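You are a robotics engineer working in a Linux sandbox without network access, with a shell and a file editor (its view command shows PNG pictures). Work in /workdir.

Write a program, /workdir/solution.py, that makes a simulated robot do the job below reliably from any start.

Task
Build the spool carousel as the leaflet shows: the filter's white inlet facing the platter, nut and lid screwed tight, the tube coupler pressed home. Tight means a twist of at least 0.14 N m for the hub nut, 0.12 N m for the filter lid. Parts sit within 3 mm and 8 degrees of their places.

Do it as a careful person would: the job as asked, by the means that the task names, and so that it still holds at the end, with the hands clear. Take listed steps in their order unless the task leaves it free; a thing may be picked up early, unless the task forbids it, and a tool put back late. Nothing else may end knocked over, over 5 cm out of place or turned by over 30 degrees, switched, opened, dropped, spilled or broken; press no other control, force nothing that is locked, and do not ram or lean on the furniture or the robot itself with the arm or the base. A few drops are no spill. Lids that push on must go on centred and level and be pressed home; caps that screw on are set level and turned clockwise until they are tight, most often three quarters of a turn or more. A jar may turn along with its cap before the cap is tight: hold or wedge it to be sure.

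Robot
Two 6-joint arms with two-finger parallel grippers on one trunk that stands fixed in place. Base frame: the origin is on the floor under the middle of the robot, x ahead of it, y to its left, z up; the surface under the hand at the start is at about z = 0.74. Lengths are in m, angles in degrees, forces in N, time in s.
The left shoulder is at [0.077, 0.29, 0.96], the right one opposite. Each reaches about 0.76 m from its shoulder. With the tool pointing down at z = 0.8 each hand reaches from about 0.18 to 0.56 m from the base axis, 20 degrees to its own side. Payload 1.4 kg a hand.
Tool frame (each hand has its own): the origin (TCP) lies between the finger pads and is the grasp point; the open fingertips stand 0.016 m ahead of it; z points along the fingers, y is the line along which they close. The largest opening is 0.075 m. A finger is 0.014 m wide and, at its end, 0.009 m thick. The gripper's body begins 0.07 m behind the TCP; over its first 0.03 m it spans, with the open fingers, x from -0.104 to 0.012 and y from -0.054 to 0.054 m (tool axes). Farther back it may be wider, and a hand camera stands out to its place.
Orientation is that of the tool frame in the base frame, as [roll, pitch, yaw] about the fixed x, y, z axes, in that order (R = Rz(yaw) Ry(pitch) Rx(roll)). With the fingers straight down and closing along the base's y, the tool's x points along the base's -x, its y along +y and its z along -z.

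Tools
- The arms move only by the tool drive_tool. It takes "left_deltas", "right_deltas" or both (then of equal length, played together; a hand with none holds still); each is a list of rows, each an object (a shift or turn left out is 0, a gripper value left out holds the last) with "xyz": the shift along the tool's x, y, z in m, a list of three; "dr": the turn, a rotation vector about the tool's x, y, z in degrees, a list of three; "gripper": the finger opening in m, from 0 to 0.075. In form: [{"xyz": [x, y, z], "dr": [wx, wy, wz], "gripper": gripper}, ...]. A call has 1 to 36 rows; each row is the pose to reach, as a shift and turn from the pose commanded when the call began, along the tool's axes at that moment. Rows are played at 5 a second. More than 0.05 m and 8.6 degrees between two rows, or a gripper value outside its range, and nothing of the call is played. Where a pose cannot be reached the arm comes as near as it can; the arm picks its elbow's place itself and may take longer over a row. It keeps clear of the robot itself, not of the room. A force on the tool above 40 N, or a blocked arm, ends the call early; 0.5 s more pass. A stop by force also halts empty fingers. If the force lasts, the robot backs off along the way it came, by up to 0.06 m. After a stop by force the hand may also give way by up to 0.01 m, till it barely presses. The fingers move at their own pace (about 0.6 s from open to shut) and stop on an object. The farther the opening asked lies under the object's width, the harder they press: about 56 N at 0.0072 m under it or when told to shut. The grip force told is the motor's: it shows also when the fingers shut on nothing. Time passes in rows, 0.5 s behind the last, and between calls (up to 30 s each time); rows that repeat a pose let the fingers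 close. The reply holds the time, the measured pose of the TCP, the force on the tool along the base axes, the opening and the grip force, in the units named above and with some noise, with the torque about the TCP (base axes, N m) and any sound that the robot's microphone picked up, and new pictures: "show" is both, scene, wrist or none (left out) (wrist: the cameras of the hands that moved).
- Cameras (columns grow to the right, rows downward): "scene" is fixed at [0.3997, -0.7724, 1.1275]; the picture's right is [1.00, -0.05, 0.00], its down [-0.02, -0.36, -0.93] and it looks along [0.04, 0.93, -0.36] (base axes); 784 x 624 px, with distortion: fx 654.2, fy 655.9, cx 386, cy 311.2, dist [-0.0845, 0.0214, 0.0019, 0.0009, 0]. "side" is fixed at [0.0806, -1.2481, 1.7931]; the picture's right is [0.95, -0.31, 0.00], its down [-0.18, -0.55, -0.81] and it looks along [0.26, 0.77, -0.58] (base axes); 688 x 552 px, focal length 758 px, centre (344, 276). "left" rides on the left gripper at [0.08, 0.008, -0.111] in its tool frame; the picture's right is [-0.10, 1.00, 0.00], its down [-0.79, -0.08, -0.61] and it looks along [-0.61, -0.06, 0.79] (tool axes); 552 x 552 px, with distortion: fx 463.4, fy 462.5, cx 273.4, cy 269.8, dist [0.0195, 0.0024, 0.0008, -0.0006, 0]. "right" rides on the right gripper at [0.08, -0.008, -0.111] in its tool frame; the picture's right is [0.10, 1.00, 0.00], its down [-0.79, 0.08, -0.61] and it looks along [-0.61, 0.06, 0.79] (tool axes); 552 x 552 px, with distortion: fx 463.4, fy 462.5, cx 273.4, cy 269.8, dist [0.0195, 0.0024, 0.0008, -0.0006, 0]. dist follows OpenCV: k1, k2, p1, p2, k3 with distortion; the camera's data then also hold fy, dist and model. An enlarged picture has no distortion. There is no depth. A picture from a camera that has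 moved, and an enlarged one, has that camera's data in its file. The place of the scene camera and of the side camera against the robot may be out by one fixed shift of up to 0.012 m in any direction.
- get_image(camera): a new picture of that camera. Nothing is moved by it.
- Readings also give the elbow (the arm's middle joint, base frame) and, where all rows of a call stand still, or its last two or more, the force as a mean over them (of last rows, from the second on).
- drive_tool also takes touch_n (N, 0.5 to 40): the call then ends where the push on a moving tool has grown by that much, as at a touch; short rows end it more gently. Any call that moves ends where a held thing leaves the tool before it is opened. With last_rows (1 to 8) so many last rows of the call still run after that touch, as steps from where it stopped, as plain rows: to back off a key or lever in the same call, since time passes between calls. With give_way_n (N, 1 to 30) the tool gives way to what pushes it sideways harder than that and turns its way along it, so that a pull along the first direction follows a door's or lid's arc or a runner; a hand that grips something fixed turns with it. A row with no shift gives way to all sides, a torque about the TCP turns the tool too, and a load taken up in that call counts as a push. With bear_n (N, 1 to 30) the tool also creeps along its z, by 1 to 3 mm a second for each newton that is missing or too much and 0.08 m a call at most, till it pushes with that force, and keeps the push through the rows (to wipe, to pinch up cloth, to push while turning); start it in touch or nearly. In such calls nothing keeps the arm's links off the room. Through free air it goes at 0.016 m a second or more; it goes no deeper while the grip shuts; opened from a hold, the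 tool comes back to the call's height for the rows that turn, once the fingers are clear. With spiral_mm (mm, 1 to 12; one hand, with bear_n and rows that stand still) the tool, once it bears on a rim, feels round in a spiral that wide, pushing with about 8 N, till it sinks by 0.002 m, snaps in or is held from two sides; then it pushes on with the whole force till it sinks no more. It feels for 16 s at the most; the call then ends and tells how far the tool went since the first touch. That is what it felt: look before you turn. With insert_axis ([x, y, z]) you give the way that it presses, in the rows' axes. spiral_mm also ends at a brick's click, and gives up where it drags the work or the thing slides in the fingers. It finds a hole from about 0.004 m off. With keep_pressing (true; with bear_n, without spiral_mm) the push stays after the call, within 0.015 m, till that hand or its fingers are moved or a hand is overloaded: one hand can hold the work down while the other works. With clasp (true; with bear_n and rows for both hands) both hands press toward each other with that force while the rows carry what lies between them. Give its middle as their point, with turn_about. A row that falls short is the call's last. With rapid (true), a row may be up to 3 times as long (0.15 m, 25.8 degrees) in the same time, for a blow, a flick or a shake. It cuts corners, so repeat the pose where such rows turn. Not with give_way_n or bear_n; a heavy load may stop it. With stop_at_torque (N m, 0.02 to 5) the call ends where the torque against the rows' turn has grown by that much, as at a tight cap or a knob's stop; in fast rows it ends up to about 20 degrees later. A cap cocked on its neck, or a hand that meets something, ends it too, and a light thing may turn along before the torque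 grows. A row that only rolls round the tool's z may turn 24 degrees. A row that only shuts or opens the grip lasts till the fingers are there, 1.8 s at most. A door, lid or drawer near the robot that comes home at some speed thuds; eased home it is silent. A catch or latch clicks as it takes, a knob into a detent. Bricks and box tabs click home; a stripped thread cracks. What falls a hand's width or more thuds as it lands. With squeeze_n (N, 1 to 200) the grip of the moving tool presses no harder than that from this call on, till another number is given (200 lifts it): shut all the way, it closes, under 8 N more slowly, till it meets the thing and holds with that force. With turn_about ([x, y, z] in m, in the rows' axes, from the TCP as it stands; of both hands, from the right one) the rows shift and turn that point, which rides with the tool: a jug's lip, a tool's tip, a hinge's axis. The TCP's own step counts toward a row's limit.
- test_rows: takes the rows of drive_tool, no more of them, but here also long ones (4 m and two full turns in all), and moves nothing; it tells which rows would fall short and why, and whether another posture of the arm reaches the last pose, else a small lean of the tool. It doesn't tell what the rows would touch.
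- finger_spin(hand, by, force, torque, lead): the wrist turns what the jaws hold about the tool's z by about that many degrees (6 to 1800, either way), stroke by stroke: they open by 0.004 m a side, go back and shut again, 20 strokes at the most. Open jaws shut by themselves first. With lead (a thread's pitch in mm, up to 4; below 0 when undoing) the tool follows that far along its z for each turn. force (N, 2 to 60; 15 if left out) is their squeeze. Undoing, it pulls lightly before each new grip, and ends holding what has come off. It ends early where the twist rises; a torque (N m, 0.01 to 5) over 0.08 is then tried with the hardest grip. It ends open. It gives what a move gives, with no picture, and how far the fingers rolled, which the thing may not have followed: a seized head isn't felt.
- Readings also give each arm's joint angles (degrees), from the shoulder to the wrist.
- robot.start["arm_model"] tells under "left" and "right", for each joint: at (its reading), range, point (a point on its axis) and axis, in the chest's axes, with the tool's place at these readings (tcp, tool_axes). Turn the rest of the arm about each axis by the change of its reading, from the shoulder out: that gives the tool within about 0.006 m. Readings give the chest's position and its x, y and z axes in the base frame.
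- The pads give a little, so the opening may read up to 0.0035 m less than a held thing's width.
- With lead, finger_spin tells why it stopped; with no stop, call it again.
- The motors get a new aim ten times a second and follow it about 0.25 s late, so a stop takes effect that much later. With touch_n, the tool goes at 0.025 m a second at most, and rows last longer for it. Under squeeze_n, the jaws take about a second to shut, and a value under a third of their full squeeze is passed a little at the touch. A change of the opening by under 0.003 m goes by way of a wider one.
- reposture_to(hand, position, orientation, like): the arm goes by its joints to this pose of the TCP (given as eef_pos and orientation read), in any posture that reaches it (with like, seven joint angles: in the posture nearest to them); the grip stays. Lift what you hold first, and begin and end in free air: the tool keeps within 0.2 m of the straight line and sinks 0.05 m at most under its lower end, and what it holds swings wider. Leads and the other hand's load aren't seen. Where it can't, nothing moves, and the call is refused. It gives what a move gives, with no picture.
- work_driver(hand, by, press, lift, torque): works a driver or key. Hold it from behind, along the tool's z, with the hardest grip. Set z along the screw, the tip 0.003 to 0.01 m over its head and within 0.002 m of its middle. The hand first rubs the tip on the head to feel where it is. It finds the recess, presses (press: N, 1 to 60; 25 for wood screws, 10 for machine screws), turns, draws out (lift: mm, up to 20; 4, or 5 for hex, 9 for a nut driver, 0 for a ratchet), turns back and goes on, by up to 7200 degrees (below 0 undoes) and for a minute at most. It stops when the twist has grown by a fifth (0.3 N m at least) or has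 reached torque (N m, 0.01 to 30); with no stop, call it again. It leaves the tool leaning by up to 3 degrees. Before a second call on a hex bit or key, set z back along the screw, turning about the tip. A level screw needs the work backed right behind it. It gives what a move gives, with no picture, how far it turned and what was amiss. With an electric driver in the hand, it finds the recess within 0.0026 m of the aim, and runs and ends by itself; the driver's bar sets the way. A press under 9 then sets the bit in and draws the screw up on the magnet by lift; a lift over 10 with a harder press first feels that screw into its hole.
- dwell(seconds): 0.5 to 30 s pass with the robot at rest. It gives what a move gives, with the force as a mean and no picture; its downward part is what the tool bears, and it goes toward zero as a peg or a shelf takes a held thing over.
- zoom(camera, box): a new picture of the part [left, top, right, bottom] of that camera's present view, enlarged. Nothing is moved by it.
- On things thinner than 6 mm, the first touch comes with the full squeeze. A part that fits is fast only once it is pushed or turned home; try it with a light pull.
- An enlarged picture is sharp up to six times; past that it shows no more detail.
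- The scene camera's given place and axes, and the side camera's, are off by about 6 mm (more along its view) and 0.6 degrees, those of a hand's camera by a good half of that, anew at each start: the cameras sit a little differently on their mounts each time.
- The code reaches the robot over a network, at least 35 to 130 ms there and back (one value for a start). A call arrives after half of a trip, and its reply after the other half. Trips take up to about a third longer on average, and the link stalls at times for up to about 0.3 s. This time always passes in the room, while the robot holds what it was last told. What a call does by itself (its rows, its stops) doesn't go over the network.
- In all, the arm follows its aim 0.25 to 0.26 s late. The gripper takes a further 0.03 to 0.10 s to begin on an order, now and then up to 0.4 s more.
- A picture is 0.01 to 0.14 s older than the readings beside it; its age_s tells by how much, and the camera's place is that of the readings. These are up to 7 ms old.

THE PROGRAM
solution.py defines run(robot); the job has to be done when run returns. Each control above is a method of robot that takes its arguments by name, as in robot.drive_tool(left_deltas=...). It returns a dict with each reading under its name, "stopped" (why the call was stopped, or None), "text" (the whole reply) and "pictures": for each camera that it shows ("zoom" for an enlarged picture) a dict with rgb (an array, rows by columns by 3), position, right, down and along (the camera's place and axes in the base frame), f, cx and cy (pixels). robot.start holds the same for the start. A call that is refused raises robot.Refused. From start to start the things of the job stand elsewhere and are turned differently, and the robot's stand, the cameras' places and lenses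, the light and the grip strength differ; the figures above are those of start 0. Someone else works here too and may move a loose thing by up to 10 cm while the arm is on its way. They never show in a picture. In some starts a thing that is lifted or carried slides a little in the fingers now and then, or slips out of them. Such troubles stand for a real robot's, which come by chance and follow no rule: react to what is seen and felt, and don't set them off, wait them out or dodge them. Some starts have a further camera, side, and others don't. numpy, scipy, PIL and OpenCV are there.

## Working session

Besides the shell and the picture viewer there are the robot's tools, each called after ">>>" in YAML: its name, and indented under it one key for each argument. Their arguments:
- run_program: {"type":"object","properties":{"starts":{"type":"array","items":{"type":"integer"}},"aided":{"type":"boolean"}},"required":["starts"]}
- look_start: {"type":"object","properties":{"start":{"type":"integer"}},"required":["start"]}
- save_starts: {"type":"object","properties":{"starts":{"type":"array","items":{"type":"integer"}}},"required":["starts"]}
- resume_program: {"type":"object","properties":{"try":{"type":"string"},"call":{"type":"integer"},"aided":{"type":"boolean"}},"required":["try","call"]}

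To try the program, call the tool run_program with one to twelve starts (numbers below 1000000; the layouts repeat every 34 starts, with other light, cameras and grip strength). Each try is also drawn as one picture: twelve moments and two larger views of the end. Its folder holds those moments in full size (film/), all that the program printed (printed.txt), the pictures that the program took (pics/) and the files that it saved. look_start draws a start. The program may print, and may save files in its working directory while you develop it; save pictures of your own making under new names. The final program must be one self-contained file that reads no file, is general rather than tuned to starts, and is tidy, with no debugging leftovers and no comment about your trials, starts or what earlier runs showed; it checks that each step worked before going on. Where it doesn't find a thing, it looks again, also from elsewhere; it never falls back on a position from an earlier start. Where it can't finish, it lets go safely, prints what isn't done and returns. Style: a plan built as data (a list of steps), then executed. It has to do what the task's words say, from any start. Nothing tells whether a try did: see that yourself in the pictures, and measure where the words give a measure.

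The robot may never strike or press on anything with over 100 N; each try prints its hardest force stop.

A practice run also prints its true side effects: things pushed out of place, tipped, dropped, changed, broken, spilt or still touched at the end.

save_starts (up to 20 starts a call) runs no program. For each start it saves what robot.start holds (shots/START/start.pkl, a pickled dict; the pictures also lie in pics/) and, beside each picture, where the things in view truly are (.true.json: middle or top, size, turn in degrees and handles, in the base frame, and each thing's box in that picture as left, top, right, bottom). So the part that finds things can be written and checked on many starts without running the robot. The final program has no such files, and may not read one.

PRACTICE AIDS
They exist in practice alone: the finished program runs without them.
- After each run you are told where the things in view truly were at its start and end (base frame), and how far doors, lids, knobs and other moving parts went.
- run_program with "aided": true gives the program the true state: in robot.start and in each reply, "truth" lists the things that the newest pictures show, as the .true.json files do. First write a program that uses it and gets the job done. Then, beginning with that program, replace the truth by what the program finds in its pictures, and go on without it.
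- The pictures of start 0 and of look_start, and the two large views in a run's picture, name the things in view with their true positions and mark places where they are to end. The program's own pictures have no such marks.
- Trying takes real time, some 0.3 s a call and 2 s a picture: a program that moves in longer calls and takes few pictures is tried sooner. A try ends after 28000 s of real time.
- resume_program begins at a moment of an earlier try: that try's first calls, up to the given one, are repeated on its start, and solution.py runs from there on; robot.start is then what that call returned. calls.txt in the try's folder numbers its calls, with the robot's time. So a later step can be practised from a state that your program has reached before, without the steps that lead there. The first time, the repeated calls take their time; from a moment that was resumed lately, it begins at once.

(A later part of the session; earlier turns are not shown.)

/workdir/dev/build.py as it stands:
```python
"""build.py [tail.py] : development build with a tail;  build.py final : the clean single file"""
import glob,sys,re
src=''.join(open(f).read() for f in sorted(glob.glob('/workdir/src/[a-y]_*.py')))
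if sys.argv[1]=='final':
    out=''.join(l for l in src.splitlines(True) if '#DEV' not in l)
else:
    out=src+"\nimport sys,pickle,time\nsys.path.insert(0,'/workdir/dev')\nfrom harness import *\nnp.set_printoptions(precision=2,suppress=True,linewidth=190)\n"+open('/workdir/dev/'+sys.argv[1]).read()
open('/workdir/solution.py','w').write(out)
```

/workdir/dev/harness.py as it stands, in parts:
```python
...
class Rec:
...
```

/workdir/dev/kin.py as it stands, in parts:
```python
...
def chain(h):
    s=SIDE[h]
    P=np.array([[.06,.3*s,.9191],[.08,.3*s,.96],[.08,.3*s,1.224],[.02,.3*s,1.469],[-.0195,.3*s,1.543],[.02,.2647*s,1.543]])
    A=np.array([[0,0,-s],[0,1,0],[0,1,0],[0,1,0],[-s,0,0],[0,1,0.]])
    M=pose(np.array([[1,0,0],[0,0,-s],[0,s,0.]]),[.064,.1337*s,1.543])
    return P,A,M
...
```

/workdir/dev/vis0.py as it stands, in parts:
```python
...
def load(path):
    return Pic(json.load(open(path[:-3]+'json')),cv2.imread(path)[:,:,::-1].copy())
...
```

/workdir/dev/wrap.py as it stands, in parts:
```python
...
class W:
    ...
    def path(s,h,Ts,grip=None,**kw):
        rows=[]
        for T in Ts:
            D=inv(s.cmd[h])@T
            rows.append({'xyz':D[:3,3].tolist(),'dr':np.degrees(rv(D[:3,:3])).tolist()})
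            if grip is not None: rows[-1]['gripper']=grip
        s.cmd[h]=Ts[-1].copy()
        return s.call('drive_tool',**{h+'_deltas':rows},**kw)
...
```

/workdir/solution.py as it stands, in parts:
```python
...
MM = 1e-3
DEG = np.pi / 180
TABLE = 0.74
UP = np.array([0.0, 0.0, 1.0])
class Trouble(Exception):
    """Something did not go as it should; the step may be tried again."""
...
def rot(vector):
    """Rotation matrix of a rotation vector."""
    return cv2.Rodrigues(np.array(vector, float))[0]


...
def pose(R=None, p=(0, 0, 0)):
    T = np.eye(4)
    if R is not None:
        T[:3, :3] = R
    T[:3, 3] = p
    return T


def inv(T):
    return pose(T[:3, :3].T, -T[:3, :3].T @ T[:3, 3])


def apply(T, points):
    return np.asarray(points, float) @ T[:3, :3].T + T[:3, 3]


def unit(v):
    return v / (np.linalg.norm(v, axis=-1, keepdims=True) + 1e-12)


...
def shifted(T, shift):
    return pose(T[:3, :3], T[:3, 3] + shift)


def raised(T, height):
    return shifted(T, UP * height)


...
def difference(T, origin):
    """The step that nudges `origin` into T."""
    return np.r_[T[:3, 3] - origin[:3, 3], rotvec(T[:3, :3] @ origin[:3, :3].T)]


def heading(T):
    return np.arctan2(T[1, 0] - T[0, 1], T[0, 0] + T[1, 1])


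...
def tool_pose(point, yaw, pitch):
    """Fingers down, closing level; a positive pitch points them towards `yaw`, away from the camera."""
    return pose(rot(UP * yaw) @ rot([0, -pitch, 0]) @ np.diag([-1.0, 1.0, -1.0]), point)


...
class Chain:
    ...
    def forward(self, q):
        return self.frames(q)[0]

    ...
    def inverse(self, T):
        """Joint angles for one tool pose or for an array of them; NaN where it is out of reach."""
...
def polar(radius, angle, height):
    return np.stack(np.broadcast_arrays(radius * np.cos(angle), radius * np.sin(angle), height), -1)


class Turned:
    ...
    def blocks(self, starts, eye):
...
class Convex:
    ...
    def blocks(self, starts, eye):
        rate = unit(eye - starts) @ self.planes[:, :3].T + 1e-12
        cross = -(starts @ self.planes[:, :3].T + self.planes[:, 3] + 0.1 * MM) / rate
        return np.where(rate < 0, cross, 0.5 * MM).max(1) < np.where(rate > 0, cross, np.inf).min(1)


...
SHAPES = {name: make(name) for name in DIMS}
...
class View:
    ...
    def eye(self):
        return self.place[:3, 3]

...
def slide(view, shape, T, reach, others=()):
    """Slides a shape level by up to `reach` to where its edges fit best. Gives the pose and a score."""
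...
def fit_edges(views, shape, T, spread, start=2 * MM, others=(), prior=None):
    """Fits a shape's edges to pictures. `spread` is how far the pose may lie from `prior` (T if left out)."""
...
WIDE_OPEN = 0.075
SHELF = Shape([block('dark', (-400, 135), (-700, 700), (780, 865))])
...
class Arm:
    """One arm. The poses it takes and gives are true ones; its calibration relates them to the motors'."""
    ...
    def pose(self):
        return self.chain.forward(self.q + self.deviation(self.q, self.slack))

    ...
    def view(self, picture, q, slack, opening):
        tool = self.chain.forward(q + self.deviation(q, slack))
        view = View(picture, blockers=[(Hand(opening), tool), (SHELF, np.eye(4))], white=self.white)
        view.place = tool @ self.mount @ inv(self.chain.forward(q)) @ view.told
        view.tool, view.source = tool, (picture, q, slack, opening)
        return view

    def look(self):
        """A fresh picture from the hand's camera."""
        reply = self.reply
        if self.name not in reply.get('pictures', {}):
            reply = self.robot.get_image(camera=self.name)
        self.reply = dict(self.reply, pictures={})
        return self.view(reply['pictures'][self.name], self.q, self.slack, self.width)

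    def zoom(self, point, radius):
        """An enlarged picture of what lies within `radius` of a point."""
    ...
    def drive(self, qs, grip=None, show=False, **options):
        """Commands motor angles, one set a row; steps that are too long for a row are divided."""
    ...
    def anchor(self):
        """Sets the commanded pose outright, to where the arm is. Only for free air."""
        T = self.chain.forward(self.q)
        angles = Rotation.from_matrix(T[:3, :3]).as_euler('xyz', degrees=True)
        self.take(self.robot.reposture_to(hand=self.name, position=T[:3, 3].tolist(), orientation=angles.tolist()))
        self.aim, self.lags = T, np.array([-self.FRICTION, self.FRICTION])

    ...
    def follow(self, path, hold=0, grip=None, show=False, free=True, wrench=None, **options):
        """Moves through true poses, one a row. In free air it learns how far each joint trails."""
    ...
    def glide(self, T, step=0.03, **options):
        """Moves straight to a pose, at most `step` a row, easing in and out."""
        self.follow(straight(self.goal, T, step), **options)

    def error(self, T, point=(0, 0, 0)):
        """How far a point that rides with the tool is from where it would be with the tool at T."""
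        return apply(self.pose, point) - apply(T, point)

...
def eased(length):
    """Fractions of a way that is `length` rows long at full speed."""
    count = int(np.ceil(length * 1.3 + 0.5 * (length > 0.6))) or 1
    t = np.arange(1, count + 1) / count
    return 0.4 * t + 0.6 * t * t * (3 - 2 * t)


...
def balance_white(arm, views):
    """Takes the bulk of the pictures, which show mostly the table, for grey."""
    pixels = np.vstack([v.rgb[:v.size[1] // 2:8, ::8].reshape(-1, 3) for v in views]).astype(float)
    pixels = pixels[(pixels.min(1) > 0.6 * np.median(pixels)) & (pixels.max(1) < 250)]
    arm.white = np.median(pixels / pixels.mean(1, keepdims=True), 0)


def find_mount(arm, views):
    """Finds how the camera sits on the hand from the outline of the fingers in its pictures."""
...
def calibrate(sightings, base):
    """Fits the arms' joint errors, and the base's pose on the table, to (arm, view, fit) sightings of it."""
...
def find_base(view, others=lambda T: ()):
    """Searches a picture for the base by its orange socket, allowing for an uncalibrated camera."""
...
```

>>> run_program:
  starts: [10]

```text
start 10: the program crashed; ended at 41 s after 14 calls; force stops 0; side effects: none; picture: runs/010_start10/film.png
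truly, at the start (base frame, m): carousel base middle [0.315, 0.081, 0.773], turned -90.0 degrees; ball cage middle [0.297, 0.373, 0.749], turned 137.0 degrees; steel ball middle [0.564, 0.096, 0.749], turned -91.0 degrees; steel ball middle [0.207, 0.123, 0.749], turned 139.0 degrees; steel ball middle [0.317, -0.084, 0.749], turned -128.0 degrees; steel ball middle [0.533, -0.12, 0.749], turned 139.0 degrees; steel ball middle [0.365, -0.254, 0.749], turned 76.0 degrees; steel ball middle [0.37, 0.219, 0.749], turned 126.0 degrees; spool platter middle [0.462, 0.341, 0.753], turned -90.0 degrees; ball bearing middle [0.516, 0.205, 0.759], turned -90.0 degrees; hub adapter middle [0.317, -0.166, 0.751], turned -6.0 degrees; brass washer middle [0.516, 0.15, 0.757], turned -90.0 degrees; filter post middle [0.516, 0.09, 0.786], turned -90.0 degrees; filter housing middle [0.234, -0.168, 0.759], turned -175.0 degrees; felt wiper middle [0.379, -0.202, 0.749], turned 112.0 degrees; hub nut middle [0.242, -0.102, 0.746], turned -27.0 degrees
truly, at the end (base frame, m): carousel base middle [0.315, 0.081, 0.773], turned -90.0 degrees; ball cage middle [0.297, 0.373, 0.749], turned 137.0 degrees; steel ball middle [0.564, 0.096, 0.749], turned -91.0 degrees; steel ball middle [0.207, 0.123, 0.749], turned 139.0 degrees; steel ball middle [0.317, -0.084, 0.749], turned -128.0 degrees; steel ball middle [0.533, -0.12, 0.749], turned 139.0 degrees; steel ball middle [0.365, -0.254, 0.749], turned 76.0 degrees; steel ball middle [0.37, 0.219, 0.749], turned 126.0 degrees; spool platter middle [0.462, 0.341, 0.753], turned -90.0 degrees; ball bearing middle [0.516, 0.205, 0.759], turned -90.0 degrees; hub adapter middle [0.317, -0.166, 0.751], turned -6.0 degrees; brass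 washer middle [0.516, 0.15, 0.757], turned -90.0 degrees; filter post middle [0.516, 0.09, 0.786], turned -90.0 degrees; filter housing middle [0.234, -0.168, 0.759], turned -175.0 degrees; felt wiper middle [0.379, -0.202, 0.749], turned 112.0 degrees; hub nut middle [0.242, -0.102, 0.746], turned -27.0 degrees
left white [1.04 1.04 0.92] mount [-2.41  3.62 -1.82 -0.01  0.03 -0.29]
base 0.9019812304436811 191.8 [0.32 0.11 0.74]
[10.67]
cal 0.90 512 [-0.89  0.53  1.23 -0.48  0.43 -0.37]
cal 0.95 395 [-1.2  -0.62 -0.53 -0.38 -0.   -0.18]
cal 0.90 494 [-0.15 -0.88  0.53  0.14 -0.36  0.03]
cal 0.90 517 [-1.89  2.14 -1.43  0.38  0.73  0.08]
no view 35 15
no view 70 -5
no view 15 -22
no view -25 5
[3.35 2.19 1.86 3.3  1.95] 
off [ 0.47 -0.22  0.25  0.77 -0.41  0.2 ] flex [ 0.    0.06  0.07  0.29  0.18 -0.  ] play [ 0.17  0.01 -0.01  0.03  0.08  0.08] base [307.47 109.32 740.  ] -90.60636676793175 
lags [[-0.38 -0.72 -0.48 -0.36 -0.43 -0.38]
 [ 0.31  0.62  0.58  0.37  0.36  0.1 ]]
Traceback (most recent call last):
  File "solution.py", line 989, in run
    T0=best_view(a,apply(base,[.02,0,0]),.22,(0,),(10,5,0),.85);sweep(a,T0);a.look();q0=a.command;R=[]
                                                                ~~~~~^^^^^^
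  File "solution.py", line 955, in sweep
    a,b=arm.chain.inverse(arm.goal),arm.chain.inverse(T);ch=difference(T,arm.goal)
                                    ~~~~~~~~~~~~~~~~~^^^
  File "solution.py", line 155, in inverse
    R = T[..., :3, :3]
        ~^^^^^^^^^^^^^
TypeError: 'NoneType' object is not subscriptable
```

```bash
cd /workdir/src && cat > h_room.py <<'E'


# ---------------------------------------------------------------------------------------------
# Keeping clear of things
# ---------------------------------------------------------------------------------------------

def hull(opening):
    """Spheres (x, y, z, radius) that cover the hand and its camera, in the tool's frame."""
    half = opening / 2 / MM
    finger = [(x, y, z, 1) for x in (-6, 0, 6) for y in (1, 8) for z in (15, 7)]
    finger += [(x, 4.5, z, 5) for z, far in ((4, -14), (-4, -21), (-12, -28)) for x in np.arange(2, far, -7.0)]
    finger += [(x, y, z, 8) for z, far, ys in ((-24, -38, (7,)), (-36, -52, (8, 12)), (-48, -74, (8, 17)), (-58, -96, (8, 23)))
               for x in np.arange(0, far, -12.0) for y in ys]
    spheres = [(x, side * (half + y), z, r) for x, y, z, r in finger for side in (-1, 1)]
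    spheres += [(x, y, -76, 15) for x in np.linspace(-92, 0, 5) for y in np.linspace(-42, 42, 5)]
    spheres += [(-48, 0, z, 42) for z in (-115, -160, -205, -245)] + [(x, 0, -130, 14) for x in (10, 30, 50)]
    return np.array(spheres + [(88, 0, -125, 28)]) * MM


def footprints(shape, T):
    """Upright, rounded boxes (x, y, angle, half length, half width, rounding, top) around a shape's solids."""
    boxes = []
    for solid in shape.solids:
        frame = T @ solid.frame
        corners = apply(frame, solid.corners())
        if isinstance(solid, Turned) and abs(frame[2, 2]) > 0.97:
            boxes.append((*corners[:, :2].mean(0), 0, 0, 0, solid.radius, corners[:, 2].max()))
        else:
            centre, size, angle = cv2.minAreaRect(corners[:, :2].astype(np.float32))
            boxes.append((*centre, angle * DEG, size[0] / 2, size[1] / 2, 0, corners[:, 2].max()))
    return boxes


class Room:
    """What stands on and around the table, seen as boxes that reach down to it."""

    def __init__(self, boxes=(), far=0.64):
        self.boxes, self.far = np.array(list(boxes) + footprints(SHELF, np.eye(4))), far

    def clearance(self, poses, spheres):
        """The least distance from any obstacle of spheres that ride with each of some poses."""
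        poses = np.asarray(poses, np.float32).reshape(-1, 4, 4)
        x, y, z = (poses[:, :3, :3] @ spheres[:, :3].T.astype(np.float32) + poses[:, :3, 3:]).transpose(1, 0, 2)
        leaflet = (self.far - x) * np.cos(25 * DEG) + (z - TABLE) * np.sin(25 * DEG)
        gaps = np.minimum(leaflet, 0.59 - abs(y))
        for cx, cy, angle, length, width, rounding, top in self.boxes.astype(np.float32):
            if top > z.min() - 0.07:
                c, s = np.cos(angle), np.sin(angle)
                u, v = abs(c * (x - cx) + s * (y - cy)) - length, abs(c * (y - cy) - s * (x - cx)) - width
                aside = np.hypot(np.maximum(u, 0), np.maximum(v, 0)) + np.minimum(np.maximum(u, v), 0) - rounding
                above = z - top
                gap = np.hypot(np.maximum(aside, 0), np.maximum(above, 0)) + np.minimum(np.maximum(aside, above), 0)
                gaps = np.minimum(gaps, gap)
        bulky = spheres[:, 3] > 6 * MM
        return (np.where(bulky, np.minimum(gaps, z - TABLE), gaps) - spheres[:, 3]).min(1)


def bearing_of(arm, point):
    """The direction in which a point lies from an arm's shoulder."""
    return np.arctan2(*(point - arm.chain.shoulder)[1::-1])


def above(arm, T, height):
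    """A pose raised by `height` and, where the arm is too short for that, drawn in towards it."""
    inward = -polar(1.0, bearing_of(arm, T[:3, 3]), 0.0)
    poses = np.array([shifted(T, UP * height + inward * d) for d in np.arange(0, 0.1, 0.001)])
    room = arm.room(poses)
    good = room > min(2 * DEG, arm.room(T))
    return poses[good.argmax() if good.any() else room.argmax()]


def sweep(arm, start, end, step):
    """Poses along the straight line between two postures in joint space."""
    a, b = arm.chain.inverse(start), arm.chain.inverse(end)
    poses = [arm.chain.forward(a + (b - a) * t) for t in np.linspace(0, 1, 7)]
    moves = np.array([difference(p, q) for p, q in zip(poses[1:], poses)])
    rows = 6 * max(np.linalg.norm(moves[:, :3], axis=1).max() / step, np.linalg.norm(moves[:, 3:], axis=1).max() / (8.8 * DEG))
    return [arm.chain.forward(a + (b - a) * t) for t in eased(rows)]


def route(arm, end, room, spheres, step=0.045):
    """A way to a pose: up as far as needed, across, and down."""
    start, best = arm.goal, None
    wanted = min(0.022, room.clearance([start, end], spheres).min() + 0.015)
    for level in min(start[2, 3], end[2, 3]) + np.arange(0, 0.26, 0.02):
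        up, down = (max(level - T[2, 3], 0) for T in (start, end))
        ends = np.array([above(arm, start, up), above(arm, end, down)])
        if arm.room(ends).min() < 0:
            continue
        across = sweep(arm, *ends, 0.015)
        gap = room.clearance(across, spheres).min()
        if best is None or gap > best[0] + MM:
            best = gap, up, down, ends
        if gap >= wanted:
            break
    if best is None or best[0] < 2 * MM:
        raise Trouble(f'no clear way for the {arm.name} arm')
    _, up, down, ends = best
    rise = [above(arm, start, up * t) for t in eased(up / 0.035)] if up else []
    sink = [above(arm, end, down * (1 - t)) for t in eased(down / 0.03)] if down else []
    return rise + sweep(arm, *ends, step) + sink


def viewpoints(arm, point, room, distances, turns=range(-90, 91, 15), pitches=range(-25, 45, 5), margin=0.02):
    """Tool poses from which the camera sees a point well clear of the fingers, and their turns and pitches."""
    azimuth, found = bearing_of(arm, point), []
    for turn in turns:
        for pitch in pitches:
            T = tool_pose((0, 0, 0), azimuth + turn * DEG, pitch * DEG)
            for distance in distances:
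                sight = apply(T @ arm.camera, unit(np.array([0, -0.19, 1])) * distance)
                found.append((shifted(T, point - sight), turn, pitch))
    poses, turns, pitches = (np.array(c) for c in zip(*found))
    good = arm.room(poses) > 4 * DEG
    if good.any():
        good[good] = room.clearance(poses[good], hull(WIDE_OPEN)) > margin
        good[good] = ~SHELF.blocks((poses[good] @ arm.camera)[:, :3, 3], point - [0.02, 0, 0])
    return poses[good], turns[good], pitches[good]
E
cat > /workdir/dev/exp1.py <<'E'
ROOM=Room([(.45,0,0,.3,.6,0,.83)],far=.68)
def go(arm,T,show=True,room=ROOM):
    arm.follow(route(arm,T,room,hull(.075)),hold=2,show=show,grip=.075)
def diverse(arm,P,n):
    Q=arm.chain.inverse(P)*[2,1.5,1.5,1.5,2.5,.7];ch=[np.linalg.norm(Q-Q.mean(0),axis=1).argmin()]
    while len(ch)<n: ch.append(np.linalg.norm(Q[:,None]-Q[ch],axis=2).min(1).argmax())
    return P[ch]
def run(robot):
    robot=Rec(robot);arms=[Arm(robot,'left',1),Arm(robot,'right',-1)];out={}
    park=lambda a:tool_pose([.27,.36*a.chain.side,1.05],0,14*DEG)
    for a in arms: a.anchor();go(a,park(a),False)
    S=[];base=None
    for a in arms:
        V=[]
        for r,az in((.24,30),(.24,-15),(.29,-52),(.5,-42),(.5,-10),(.48,18)):
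            p=np.r_[a.chain.shoulder[:2],TABLE]+polar(r,az*DEG*a.chain.side,0.)
            T=viewpoints(a,p,ROOM,[.36],[0],range(-30,40,3))[0][0];go(a,T);V.append(a.look())
        balance_white(a,V);find_mount(a,V);V=[a.view(*v.source) for v in V]
        print(a.name,'white',a.white,'mount',difference(a.mount,np.eye(4))*[1e3,1e3,1e3,57,57,57]);out[a.name+'survey']=[v.source for v in V]
        for v in V:
            f=find_base(v)
            if f: S.append((a,v,f));base=f.pose if base is None else base;print('base',f.share,f.seen,f.pose[:3,3])
        base,m=calibrate(S,base);print(m)
        for k,T in enumerate(diverse(a,viewpoints(a,apply(base,[.025,0,0]),ROOM,(.22,.28,.35))[0],22)):
            go(a,T);v=a.look();T0=slide(v,SHAPES['base'],base,.025)[0]
            f=fit_edges([v],SHAPES['base'],T0,[.02]*3+[2*DEG]*3,5*MM)
            print('cal %.2f %d'%(f.share,f.seen),difference(f.pose,base)*[1e3,1e3,1e3,57,57,57])
            if f.share>.6:
                S.append((a,v,f))
                if k<6 or k==21: base,m=calibrate(S,base)
        print(m,'\noff',a.offsets/DEG,'flex',a.flex/DEG,'play',a.play/DEG,'base',base[:3,3]*1e3,heading(base)/DEG,'\nlags',a.lags/DEG)
        if a.name=='left':
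            T0=viewpoints(a,apply(base,[.02,0,0]),ROOM,[.24],[-15,-30,0],[5,0,-5])[0][0];go(a,T0);a.look();q0=a.command;R=[]
            for j,amp in((0,1),(4,1.5),(5,1.5),(3,1.6)):
                for x in(1,.8,.6,.4,.2,0,-.3,-.1,.1,.3,.5):
                    q=q0.copy();q[j]+=x*amp*DEG;a.drive([q]*2,show=True);v=a.look();f=fit_edges([v],SHAPES['base'],base,[.02]*3+[2*DEG]*3,3*MM)
                    R.append((j,q,a.q,inv(v.tool)@f.pose,f.info,v.tool))
                a.drive([q0]*2)
            out['lash']=(R,base)
            rng=np.random.default_rng(0)
            for k in range(8):
                T=shifted(T0,rng.normal(0,[.02,.003][k%2],3)*[1,1,.3]+UP*.01);a.glide(T,hold=1);E=[a.error(T)]
                for _ in range(4): a.follow([T],hold=1);E.append(a.error(T))
                T2=raised(T,-.005);a.follow([raised(T,-.0025),T2],hold=1,free=False)
                print('servo',np.linalg.norm(np.array(E)*[1,1,.5],axis=1)*1e3,'down',a.error(T2)*1e3)
            print(a.lags/DEG)
        out[a.name]=dict(offsets=a.offsets,flex=a.flex,play=a.play,mount=a.mount,white=a.white)
        out['S']=[(x.name,v.source,f.pose,f.info) for x,v,f in S];out['base']=base;pickle.dump(out,open('out.pkl','wb'))
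        if a.name=='right':
            out['close']=[];low=Room([(.45,0,0,.3,.6,0,.79)]+footprints(SHAPES['base'],base)+[(.516,.09,0,0,0,.02,.83)],far=.68)
            for nm,p in(('felt',(.379,-.202)),('nut',(.242,-.102)),('housing',(.234,-.168)),('lid',(.41,-.13)),('adapter',(.317,-.166))):
                P,tn,pt=viewpoints(a,np.r_[p,.755],low,[.22,.25])
                for i in np.linspace(0,len(P)-1,4).astype(int):
                    go(a,P[np.argsort(pt+.01*tn)[i]],False,low);out['close'].append((nm,a.zoom(np.r_[p,.755],.07 if nm=='lid' else .035).source))
        go(a,park(a),False)
    pickle.dump(out,open('out.pkl','wb'))
E
cat > /workdir/dev/fake.py <<'E'
"""a kinematic stand-in for the robot: catches coding errors before a real try"""
import numpy as np,pickle,copy
from scipy.spatial.transform import Rotation as Rot
E
cd /workdir && python3 dev/build.py exp1.py && python3 - <<'E'
import sys,pickle,time
sys.path.insert(0,'/workdir')
from solution import *
class R: pass
r=R();r.start=pickle.load(open(f'/workdir/shots/10/start.pkl','rb'));base=pose(rot(UP*-np.pi/2),[.315,.115,.74])
for a in(Arm(r,'left',1),Arm(r,'right',-1)):
  Ts=[tool_pose([.27,.36*a.chain.side,1.05],0,14*DEG)]
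  for rr,az in((.24,30),(.24,-15),(.29,-52),(.5,-42),(.5,-10),(.48,18)):
    p=np.r_[a.chain.shoulder[:2],TABLE]+polar(rr,az*DEG*a.chain.side,0.);Ts.append(viewpoints(a,p,ROOM,[.36],[0],range(-30,40,3))[0][0])
  t=time.time();P=viewpoints(a,apply(base,[.025,0,0]),ROOM,(.22,.28,.35))[0];print(len(P),time.time()-t);Ts+=list(diverse(a,P,22))
  if a.name=='left':Ts.append(viewpoints(a,apply(base,[.02,0,0]),ROOM,[.24],[-15,-30,0],[5,0,-5])[0][0])
  t=time.time();n=[]
  for T in Ts: n.append(len(route(a,T,ROOM,hull(.075))));a.goal=T
  print(n,time.time()-t)
low=Room([(.45,0,0,.3,.6,0,.79)]+footprints(SHAPES['base'],base)+[(.516,.09,0,0,0,.02,.83)],far=.68)
for nm,p in(('felt',(.379,-.202)),('nut',(.242,-.102)),('housing',(.234,-.168)),('lid',(.41,-.13)),('adapter',(.317,-.166))):
    P,tn,pt=viewpoints(a,np.r_[p,.755],low,[.22,.25]);print(len(P),pt.min(),pt.max())
    for i in np.linspace(0,len(P)-1,4).astype(int): T=P[np.argsort(pt+.01*tn)[i]];route(a,T,low,hull(.075));a.goal=T
route(a,Ts[0],ROOM,hull(.075))
E
```

```text
212 0.053652048110961914Traceback (most recent call last):
  File "<stdin>", line 11, in <module>
IndexError: index 0 is out of bounds for axis 0 with size 0
```

```bash
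cd /workdir && sed -i 's/ROOM,\[.24\],\[-15,-30,0\],\[5,0,-5\]/ROOM,[.26,.28,.3],[-15,-30,0],[0,-5,-10]/' dev/exp1.py && python3 dev/build.py exp1.py && python3 - <<'E'
import sys,pickle,time
sys.path.insert(0,'/workdir')
from solution import *
class R: pass
r=R();r.start=pickle.load(open(f'/workdir/shots/10/start.pkl','rb'));base=pose(rot(UP*-np.pi/2),[.315,.115,.74])
for a in(Arm(r,'left',1),Arm(r,'right',-1)):
  Ts=[tool_pose([.27,.36*a.chain.side,1.05],0,14*DEG)]
  for rr,az in((.24,30),(.24,-15),(.29,-52),(.5,-42),(.5,-10),(.48,18)):
    p=np.r_[a.chain.shoulder[:2],TABLE]+polar(rr,az*DEG*a.chain.side,0.);Ts.append(viewpoints(a,p,ROOM,[.36],[0],range(-30,40,3))[0][0])
  t=time.time();P=viewpoints(a,apply(base,[.025,0,0]),ROOM,(.22,.28,.35))[0];print(len(P),time.time()-t);Ts+=list(diverse(a,P,22))
  if a.name=='left':Ts.append(viewpoints(a,apply(base,[.02,0,0]),ROOM,[.26,.28,.3],[-15,-30,0],[0,-5,-10])[0][0])
  t=time.time();n=[]
  for T in Ts: n.append(len(route(a,T,ROOM,hull(.075))));a.goal=T
  print(n,time.time()-t)
low=Room([(.45,0,0,.3,.6,0,.79)]+footprints(SHAPES['base'],base)+[(.516,.09,0,0,0,.02,.83)],far=.68)
for nm,p in(('felt',(.379,-.202)),('nut',(.242,-.102)),('housing',(.234,-.168)),('lid',(.41,-.13)),('adapter',(.317,-.166))):
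    P,tn,pt=viewpoints(a,np.r_[p,.755],low,[.22,.25]);print(len(P),pt.min(),pt.max())
    for i in np.linspace(0,len(P)-1,4).astype(int): T=P[np.argsort(pt+.01*tn)[i]];route(a,T,low,hull(.075));a.goal=T
route(a,Ts[0],ROOM,hull(.075))
E
```

```text
212 0.05771803855895996
[5, 7, 8, 6, 6, 8, 7, 13, 8, 21, 14, 14, 10, 20, 12, 6, 28, 11, 6, 8, 13, 23, 15, 11, 4, 12, 5, 17, 11, 4] 0.7623589038848877
128 0.049120426177978516
[12, 7, 8, 6, 6, 8, 7, 17, 6, 17, 8, 14, 26, 10, 31, 25, 8, 12, 8, 11, 23, 19, 19, 9, 8, 6, 13, 10, 11] 0.9274957180023193
281 -25 35
243 -25 35
225 -25 35
263 -25 35
281 -25 35
```

>>> run_program:
  starts: [10]

```text
start 10: the program ran to its end; ended at 454 s after 201 calls; force stops 0; side effects: none; picture: runs/011_start10/film.png
truly, at the start (base frame, m): carousel base middle [0.315, 0.081, 0.773], turned -90.0 degrees; ball cage middle [0.297, 0.373, 0.749], turned 137.0 degrees; steel ball middle [0.564, 0.096, 0.749], turned -91.0 degrees; steel ball middle [0.207, 0.123, 0.749], turned 139.0 degrees; steel ball middle [0.317, -0.084, 0.749], turned -128.0 degrees; steel ball middle [0.533, -0.12, 0.749], turned 139.0 degrees; steel ball middle [0.365, -0.254, 0.749], turned 76.0 degrees; steel ball middle [0.37, 0.219, 0.749], turned 126.0 degrees; spool platter middle [0.462, 0.341, 0.753], turned -90.0 degrees; ball bearing middle [0.516, 0.205, 0.759], turned -90.0 degrees; hub adapter middle [0.317, -0.166, 0.751], turned -6.0 degrees; brass washer middle [0.516, 0.15, 0.757], turned -90.0 degrees; filter post middle [0.516, 0.09, 0.786], turned -90.0 degrees; filter housing middle [0.234, -0.168, 0.759], turned -175.0 degrees; felt wiper middle [0.379, -0.202, 0.749], turned 112.0 degrees; hub nut middle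 [0.242, -0.102, 0.746], turned -27.0 degrees
truly, at the end (base frame, m): carousel base middle [0.315, 0.081, 0.773], turned -90.0 degrees; ball cage middle [0.297, 0.373, 0.749], turned 137.0 degrees; steel ball middle [0.564, 0.096, 0.749], turned -91.0 degrees; steel ball middle [0.207, 0.123, 0.749], turned 139.0 degrees; steel ball middle [0.317, -0.084, 0.749], turned -128.0 degrees; steel ball middle [0.533, -0.12, 0.749], turned 139.0 degrees; steel ball middle [0.365, -0.254, 0.749], turned 76.0 degrees; steel ball middle [0.37, 0.219, 0.749], turned 126.0 degrees; spool platter middle [0.462, 0.341, 0.753], turned -90.0 degrees; ball bearing middle [0.516, 0.205, 0.759], turned -90.0 degrees; hub adapter middle [0.317, -0.166, 0.751], turned -6.0 degrees; brass washer middle [0.516, 0.15, 0.757], turned -90.0 degrees; filter post middle [0.516, 0.09, 0.786], turned -90.0 degrees; filter housing middle [0.234, -0.168, 0.759], turned -175.0 degrees; felt wiper middle [0.379, -0.202, 0.749], turned 112.0 degrees; hub nut middle [0.242, -0.102, 0.746], turned -27.0 degrees
3.21 3.01 2.95 3.68 3.74] down [ 1.25  2.33 -1.72]
servo [7.58 5.99 3.53 2.94 2.95] down [ 0.32  0.04 -1.51]
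servo [7.04 5.49 2.52 2.75 2.82] down [ 0.73  2.47 -1.1 ]
servo [11.81  8.28  6.89  6.22  6.22] down [3.29 5.09 0.47]
servo [6.99 6.8  1.31 1.08 1.56] down [ 0.94  0.55 -0.38]
servo [3.38 4.43 2.77 2.32 8.06] down [ 2.91  1.43 -4.09]
servo [2.4  1.37 1.6  1.57 3.25] down [-2.74  2.38 -3.18]
[[-3.    1.38 -2.88 -0.79 -3.    3.  ]
 [-2.87  3.   -0.14  0.5  -2.09  3.2 ]]
right white [1.03 1.04 0.92] mount [ 6.11  1.61 -0.73 -0.22  0.23 -0.01]
base 0.8837425732777471 322.40000000000003 [0.3  0.13 0.75]
base 0.6865498732928508 188.8 [0.18 0.01 0.75]
[103.59 103.25  96.08  89.51  85.79 100.19 108.   107.17  87.82 110.31 100.14  96.2  102.   106.31 104.67 102.81 105.05  95.24 104.1  100.85  92.59  94.44 106.34  91.17 220.34]
cal 0.89 519 [33.69 -7.57 -4.63  2.78 -2.25  1.06]
cal 0.30 527 [ 34.32 -27.59  -3.62   1.22   0.07  -0.26]
cal 0.12 547 [35.56 33.28  0.3   0.01 -0.64  0.1 ]
cal 0.73 529 [ 7.43  5.68 -2.41 -0.54 -0.96  0.03]
cal 0.16 545 [43.61  9.1   0.36  0.22 -1.97 -0.89]
cal 0.13 401 [ 22.71 -17.6    1.21   0.28   0.75   0.35]
cal 0.16 407 [ 17.35 -17.98   3.55  -0.29  -0.45  -0.6 ]
cal 0.91 515 [10.99 -4.73 -1.04  0.35 -1.17 -0.39]
cal 0.09 504 [  9.84 -12.05   0.48   0.39   0.33   0.11]
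cal 0.57 529 [ 9.61  3.82  5.15 -1.   -2.07 -0.44]
cal 0.09 446 [ 18.9  -15.71  -2.77   0.71  -0.98  -0.33]
cal 0.15 555 [35.89 14.22  0.02 -0.65 -0.5  -1.01]
cal 0.18 504 [ 26.34 -12.45  -1.18  -0.42  -2.22  -1.04]
cal 0.14 508 [ 32.06 -33.03   1.87   0.04  -0.61   0.37]
cal 0.91 534 [ 16.31 -16.61  -7.14   0.63  -2.97  -0.9 ]
cal 0.90 507 [ 8.96  0.68  2.89 -0.59 -1.35 -0.35]
cal 0.14 546 [45.42 28.58 -0.73 -1.06 -1.14 -0.29]
cal 0.26 482 [20.08 14.2   0.78 -1.52 -2.46 -0.47]
cal 0.28 481 [18.99 14.09  1.27 -1.53 -2.38 -0.39]
cal 0.25 504 [39.83  3.69 -3.63 -0.22 -1.68 -1.53]
cal 0.19 480 [ 11.26 -21.67   4.17   1.75   0.21   0.17]
cal 0.87 501 [  6.36 -18.68  -8.89   0.44  -0.63   0.09]
[ 55.72  54.16  48.99  47.45  43.69  51.94  55.73  54.6   46.35  55.54  50.12  48.88  51.85  55.4   52.15  55.21  53.85  49.    55.43  51.76  47.63  51.25  55.28  48.47 134.54  51.97  50.71
  52.    55.67  50.97  56.39] 
off [-5.26  0.95 -0.85  1.35  4.06  1.16] flex [-0.   -0.01  0.15  0.93  0.11 -0.  ] play [-6.12  0.01 -0.02  0.02  0.03  0.1 ] base [307.6  112.71 740.  ] -90.31160175842027 
lags [[-2.75 -2.8   1.15 -2.77 -2.79 -2.79]
 [ 2.78 -1.93  2.78 -1.97  1.76  1.67]]
```

```bash
cd /workdir && cat runs/011_start10/printed.txt
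```

```text
left white [1.04 1.04 0.92] mount [-2.41  3.62 -1.83 -0.01  0.02 -0.28]
base 0.92492179353011 191.8 [0.32 0.11 0.74]
[11.39]
cal 0.85 543 [-0.35  0.37  1.08 -0.19  0.41 -0.19]
cal 0.86 541 [-2.77  2.24 -2.27  0.67  0.55  0.18]
cal 0.88 541 [-1.62  0.09  1.88 -0.5   0.72 -0.22]
cal 0.86 522 [-3.63 -0.83 -2.28 -0.09  0.22 -0.02]
cal 0.87 525 [ 0.12 -0.19 -0.47 -0.29  0.56 -0.27]
cal 0.93 527 [-1.38  0.53 -0.87 -0.41  0.53 -0.07]
cal 0.97 525 [-0.17 -1.4   0.78 -0.59  0.4  -0.13]
cal 0.75 386 [ 0.51  0.08  0.94 -0.56  0.34 -0.27]
cal 0.91 490 [-1.63  0.89  0.42 -0.33  0.31 -0.1 ]
cal 0.91 349 [-0.51 -0.82  0.26 -0.2   0.07 -0.06]
cal 0.84 525 [ 0.38 -0.32  0.47 -0.1   0.26 -0.07]
cal 0.91 523 [-1.25 -0.08  0.75 -0.53  0.68 -0.23]
cal 0.88 489 [ 0.43  0.17  0.13 -0.61  0.36 -0.15]
cal 0.97 343 [-0.22 -1.75  1.   -0.48  0.24 -0.03]
cal 0.86 443 [-0.3   1.03  0.92 -0.3   0.59  0.04]
cal 0.92 545 [-0.97  0.67  0.39 -0.29  0.8  -0.13]
cal 0.89 530 [-0.1   0.3  -0.66  0.01  0.39 -0.02]
cal 0.90 499 [ 0.27  0.5   1.06 -0.17  0.5  -0.1 ]
cal 0.85 534 [ 0.36 -0.8   0.56 -0.34  0.04 -0.13]
cal 0.84 538 [ 0.43 -0.52  0.37 -0.12  0.08 -0.03]
cal 0.89 536 [ 0.4   0.01  0.59 -0.61  0.43 -0.1 ]
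cal 0.92 533 [-0.61  0.76 -0.15 -0.16  0.23  0.02]
[27.5  26.7  24.09 22.83 21.57 25.38 27.08 26.2  21.99 26.89 23.64 23.87 24.79 26.91 24.49 27.3  25.89 24.02 27.67 25.18 23.28 25.18 27.02] 
off [ 4.36 -0.27 -0.2   0.73 -0.93 -0.34] flex [-0.    0.06  0.18  0.33  0.   -0.  ] play [ 0.15  0.01 -0.01  0.1   0.04  0.09] base [291.84  91.87 740.  ] -94.95572356638502 
lags [[-2.61  1.33  1.34 -2.77 -2.4   3.  ]
 [-1.34  1.75  2.38 -1.92  0.04  3.2 ]]
servo [16.5   3.99  1.9   5.15 16.2 ] down [ 0.76  2.55 -1.71]
servo [3.21 3.01 2.95 3.68 3.74] down [ 1.25  2.33 -1.72]
servo [7.58 5.99 3.53 2.94 2.95] down [ 0.32  0.04 -1.51]
servo [7.04 5.49 2.52 2.75 2.82] down [ 0.73  2.47 -1.1 ]
servo [11.81  8.28  6.89  6.22  6.22] down [3.29 5.09 0.47]
servo [6.99 6.8  1.31 1.08 1.56] down [ 0.94  0.55 -0.38]
servo [3.38 4.43 2.77 2.32 8.06] down [ 2.91  1.43 -4.09]
servo [2.4  1.37 1.6  1.57 3.25] down [-2.74  2.38 -3.18]
[[-3.    1.38 -2.88 -0.79 -3.    3.  ]
 [-2.87  3.   -0.14  0.5  -2.09  3.2 ]]
right white [1.03 1.04 0.92] mount [ 6.11  1.61 -0.73 -0.22  0.23 -0.01]
base 0.8837425732777471 322.40000000000003 [0.3  0.13 0.75]
base 0.6865498732928508 188.8 [0.18 0.01 0.75]
[103.59 103.25  96.08  89.51  85.79 100.19 108.   107.17  87.82 110.31 100.14  96.2  102.   106.31 104.67 102.81 105.05  95.24 104.1  100.85  92.59  94.44 106.34  91.17 220.34]
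cal 0.89 519 [33.69 -7.57 -4.63  2.78 -2.25  1.06]
cal 0.30 527 [ 34.32 -27.59  -3.62   1.22   0.07  -0.26]
cal 0.12 547 [35.56 33.28  0.3   0.01 -0.64  0.1 ]
cal 0.73 529 [ 7.43  5.68 -2.41 -0.54 -0.96  0.03]
cal 0.16 545 [43.61  9.1   0.36  0.22 -1.97 -0.89]
cal 0.13 401 [ 22.71 -17.6    1.21   0.28   0.75   0.35]
cal 0.16 407 [ 17.35 -17.98   3.55  -0.29  -0.45  -0.6 ]
cal 0.91 515 [10.99 -4.73 -1.04  0.35 -1.17 -0.39]
cal 0.09 504 [  9.84 -12.05   0.48   0.39   0.33   0.11]
cal 0.57 529 [ 9.61  3.82  5.15 -1.   -2.07 -0.44]
cal 0.09 446 [ 18.9  -15.71  -2.77   0.71  -0.98  -0.33]
cal 0.15 555 [35.89 14.22  0.02 -0.65 -0.5  -1.01]
cal 0.18 504 [ 26.34 -12.45  -1.18  -0.42  -2.22  -1.04]
cal 0.14 508 [ 32.06 -33.03   1.87   0.04  -0.61   0.37]
cal 0.91 534 [ 16.31 -16.61  -7.14   0.63  -2.97  -0.9 ]
cal 0.90 507 [ 8.96  0.68  2.89 -0.59 -1.35 -0.35]
cal 0.14 546 [45.42 28.58 -0.73 -1.06 -1.14 -0.29]
cal 0.26 482 [20.08 14.2   0.78 -1.52 -2.46 -0.47]
cal 0.28 481 [18.99 14.09  1.27 -1.53 -2.38 -0.39]
cal 0.25 504 [39.83  3.69 -3.63 -0.22 -1.68 -1.53]
cal 0.19 480 [ 11.26 -21.67   4.17   1.75   0.21   0.17]
cal 0.87 501 [  6.36 -18.68  -8.89   0.44  -0.63   0.09]
[ 55.72  54.16  48.99  47.45  43.69  51.94  55.73  54.6   46.35  55.54  50.12  48.88  51.85  55.4   52.15  55.21  53.85  49.    55.43  51.76  47.63  51.25  55.28  48.47 134.54  51.97  50.71
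  52.    55.67  50.97  56.39] 
off [-5.26  0.95 -0.85  1.35  4.06  1.16] flex [-0.   -0.01  0.15  0.93  0.11 -0.  ] play [-6.12  0.01 -0.02  0.02  0.03  0.1 ] base [307.6  112.71 740.  ] -90.31160175842027 
lags [[-2.75 -2.8   1.15 -2.77 -2.79 -2.79]
 [ 2.78 -1.93  2.78 -1.97  1.76  1.67]]
```

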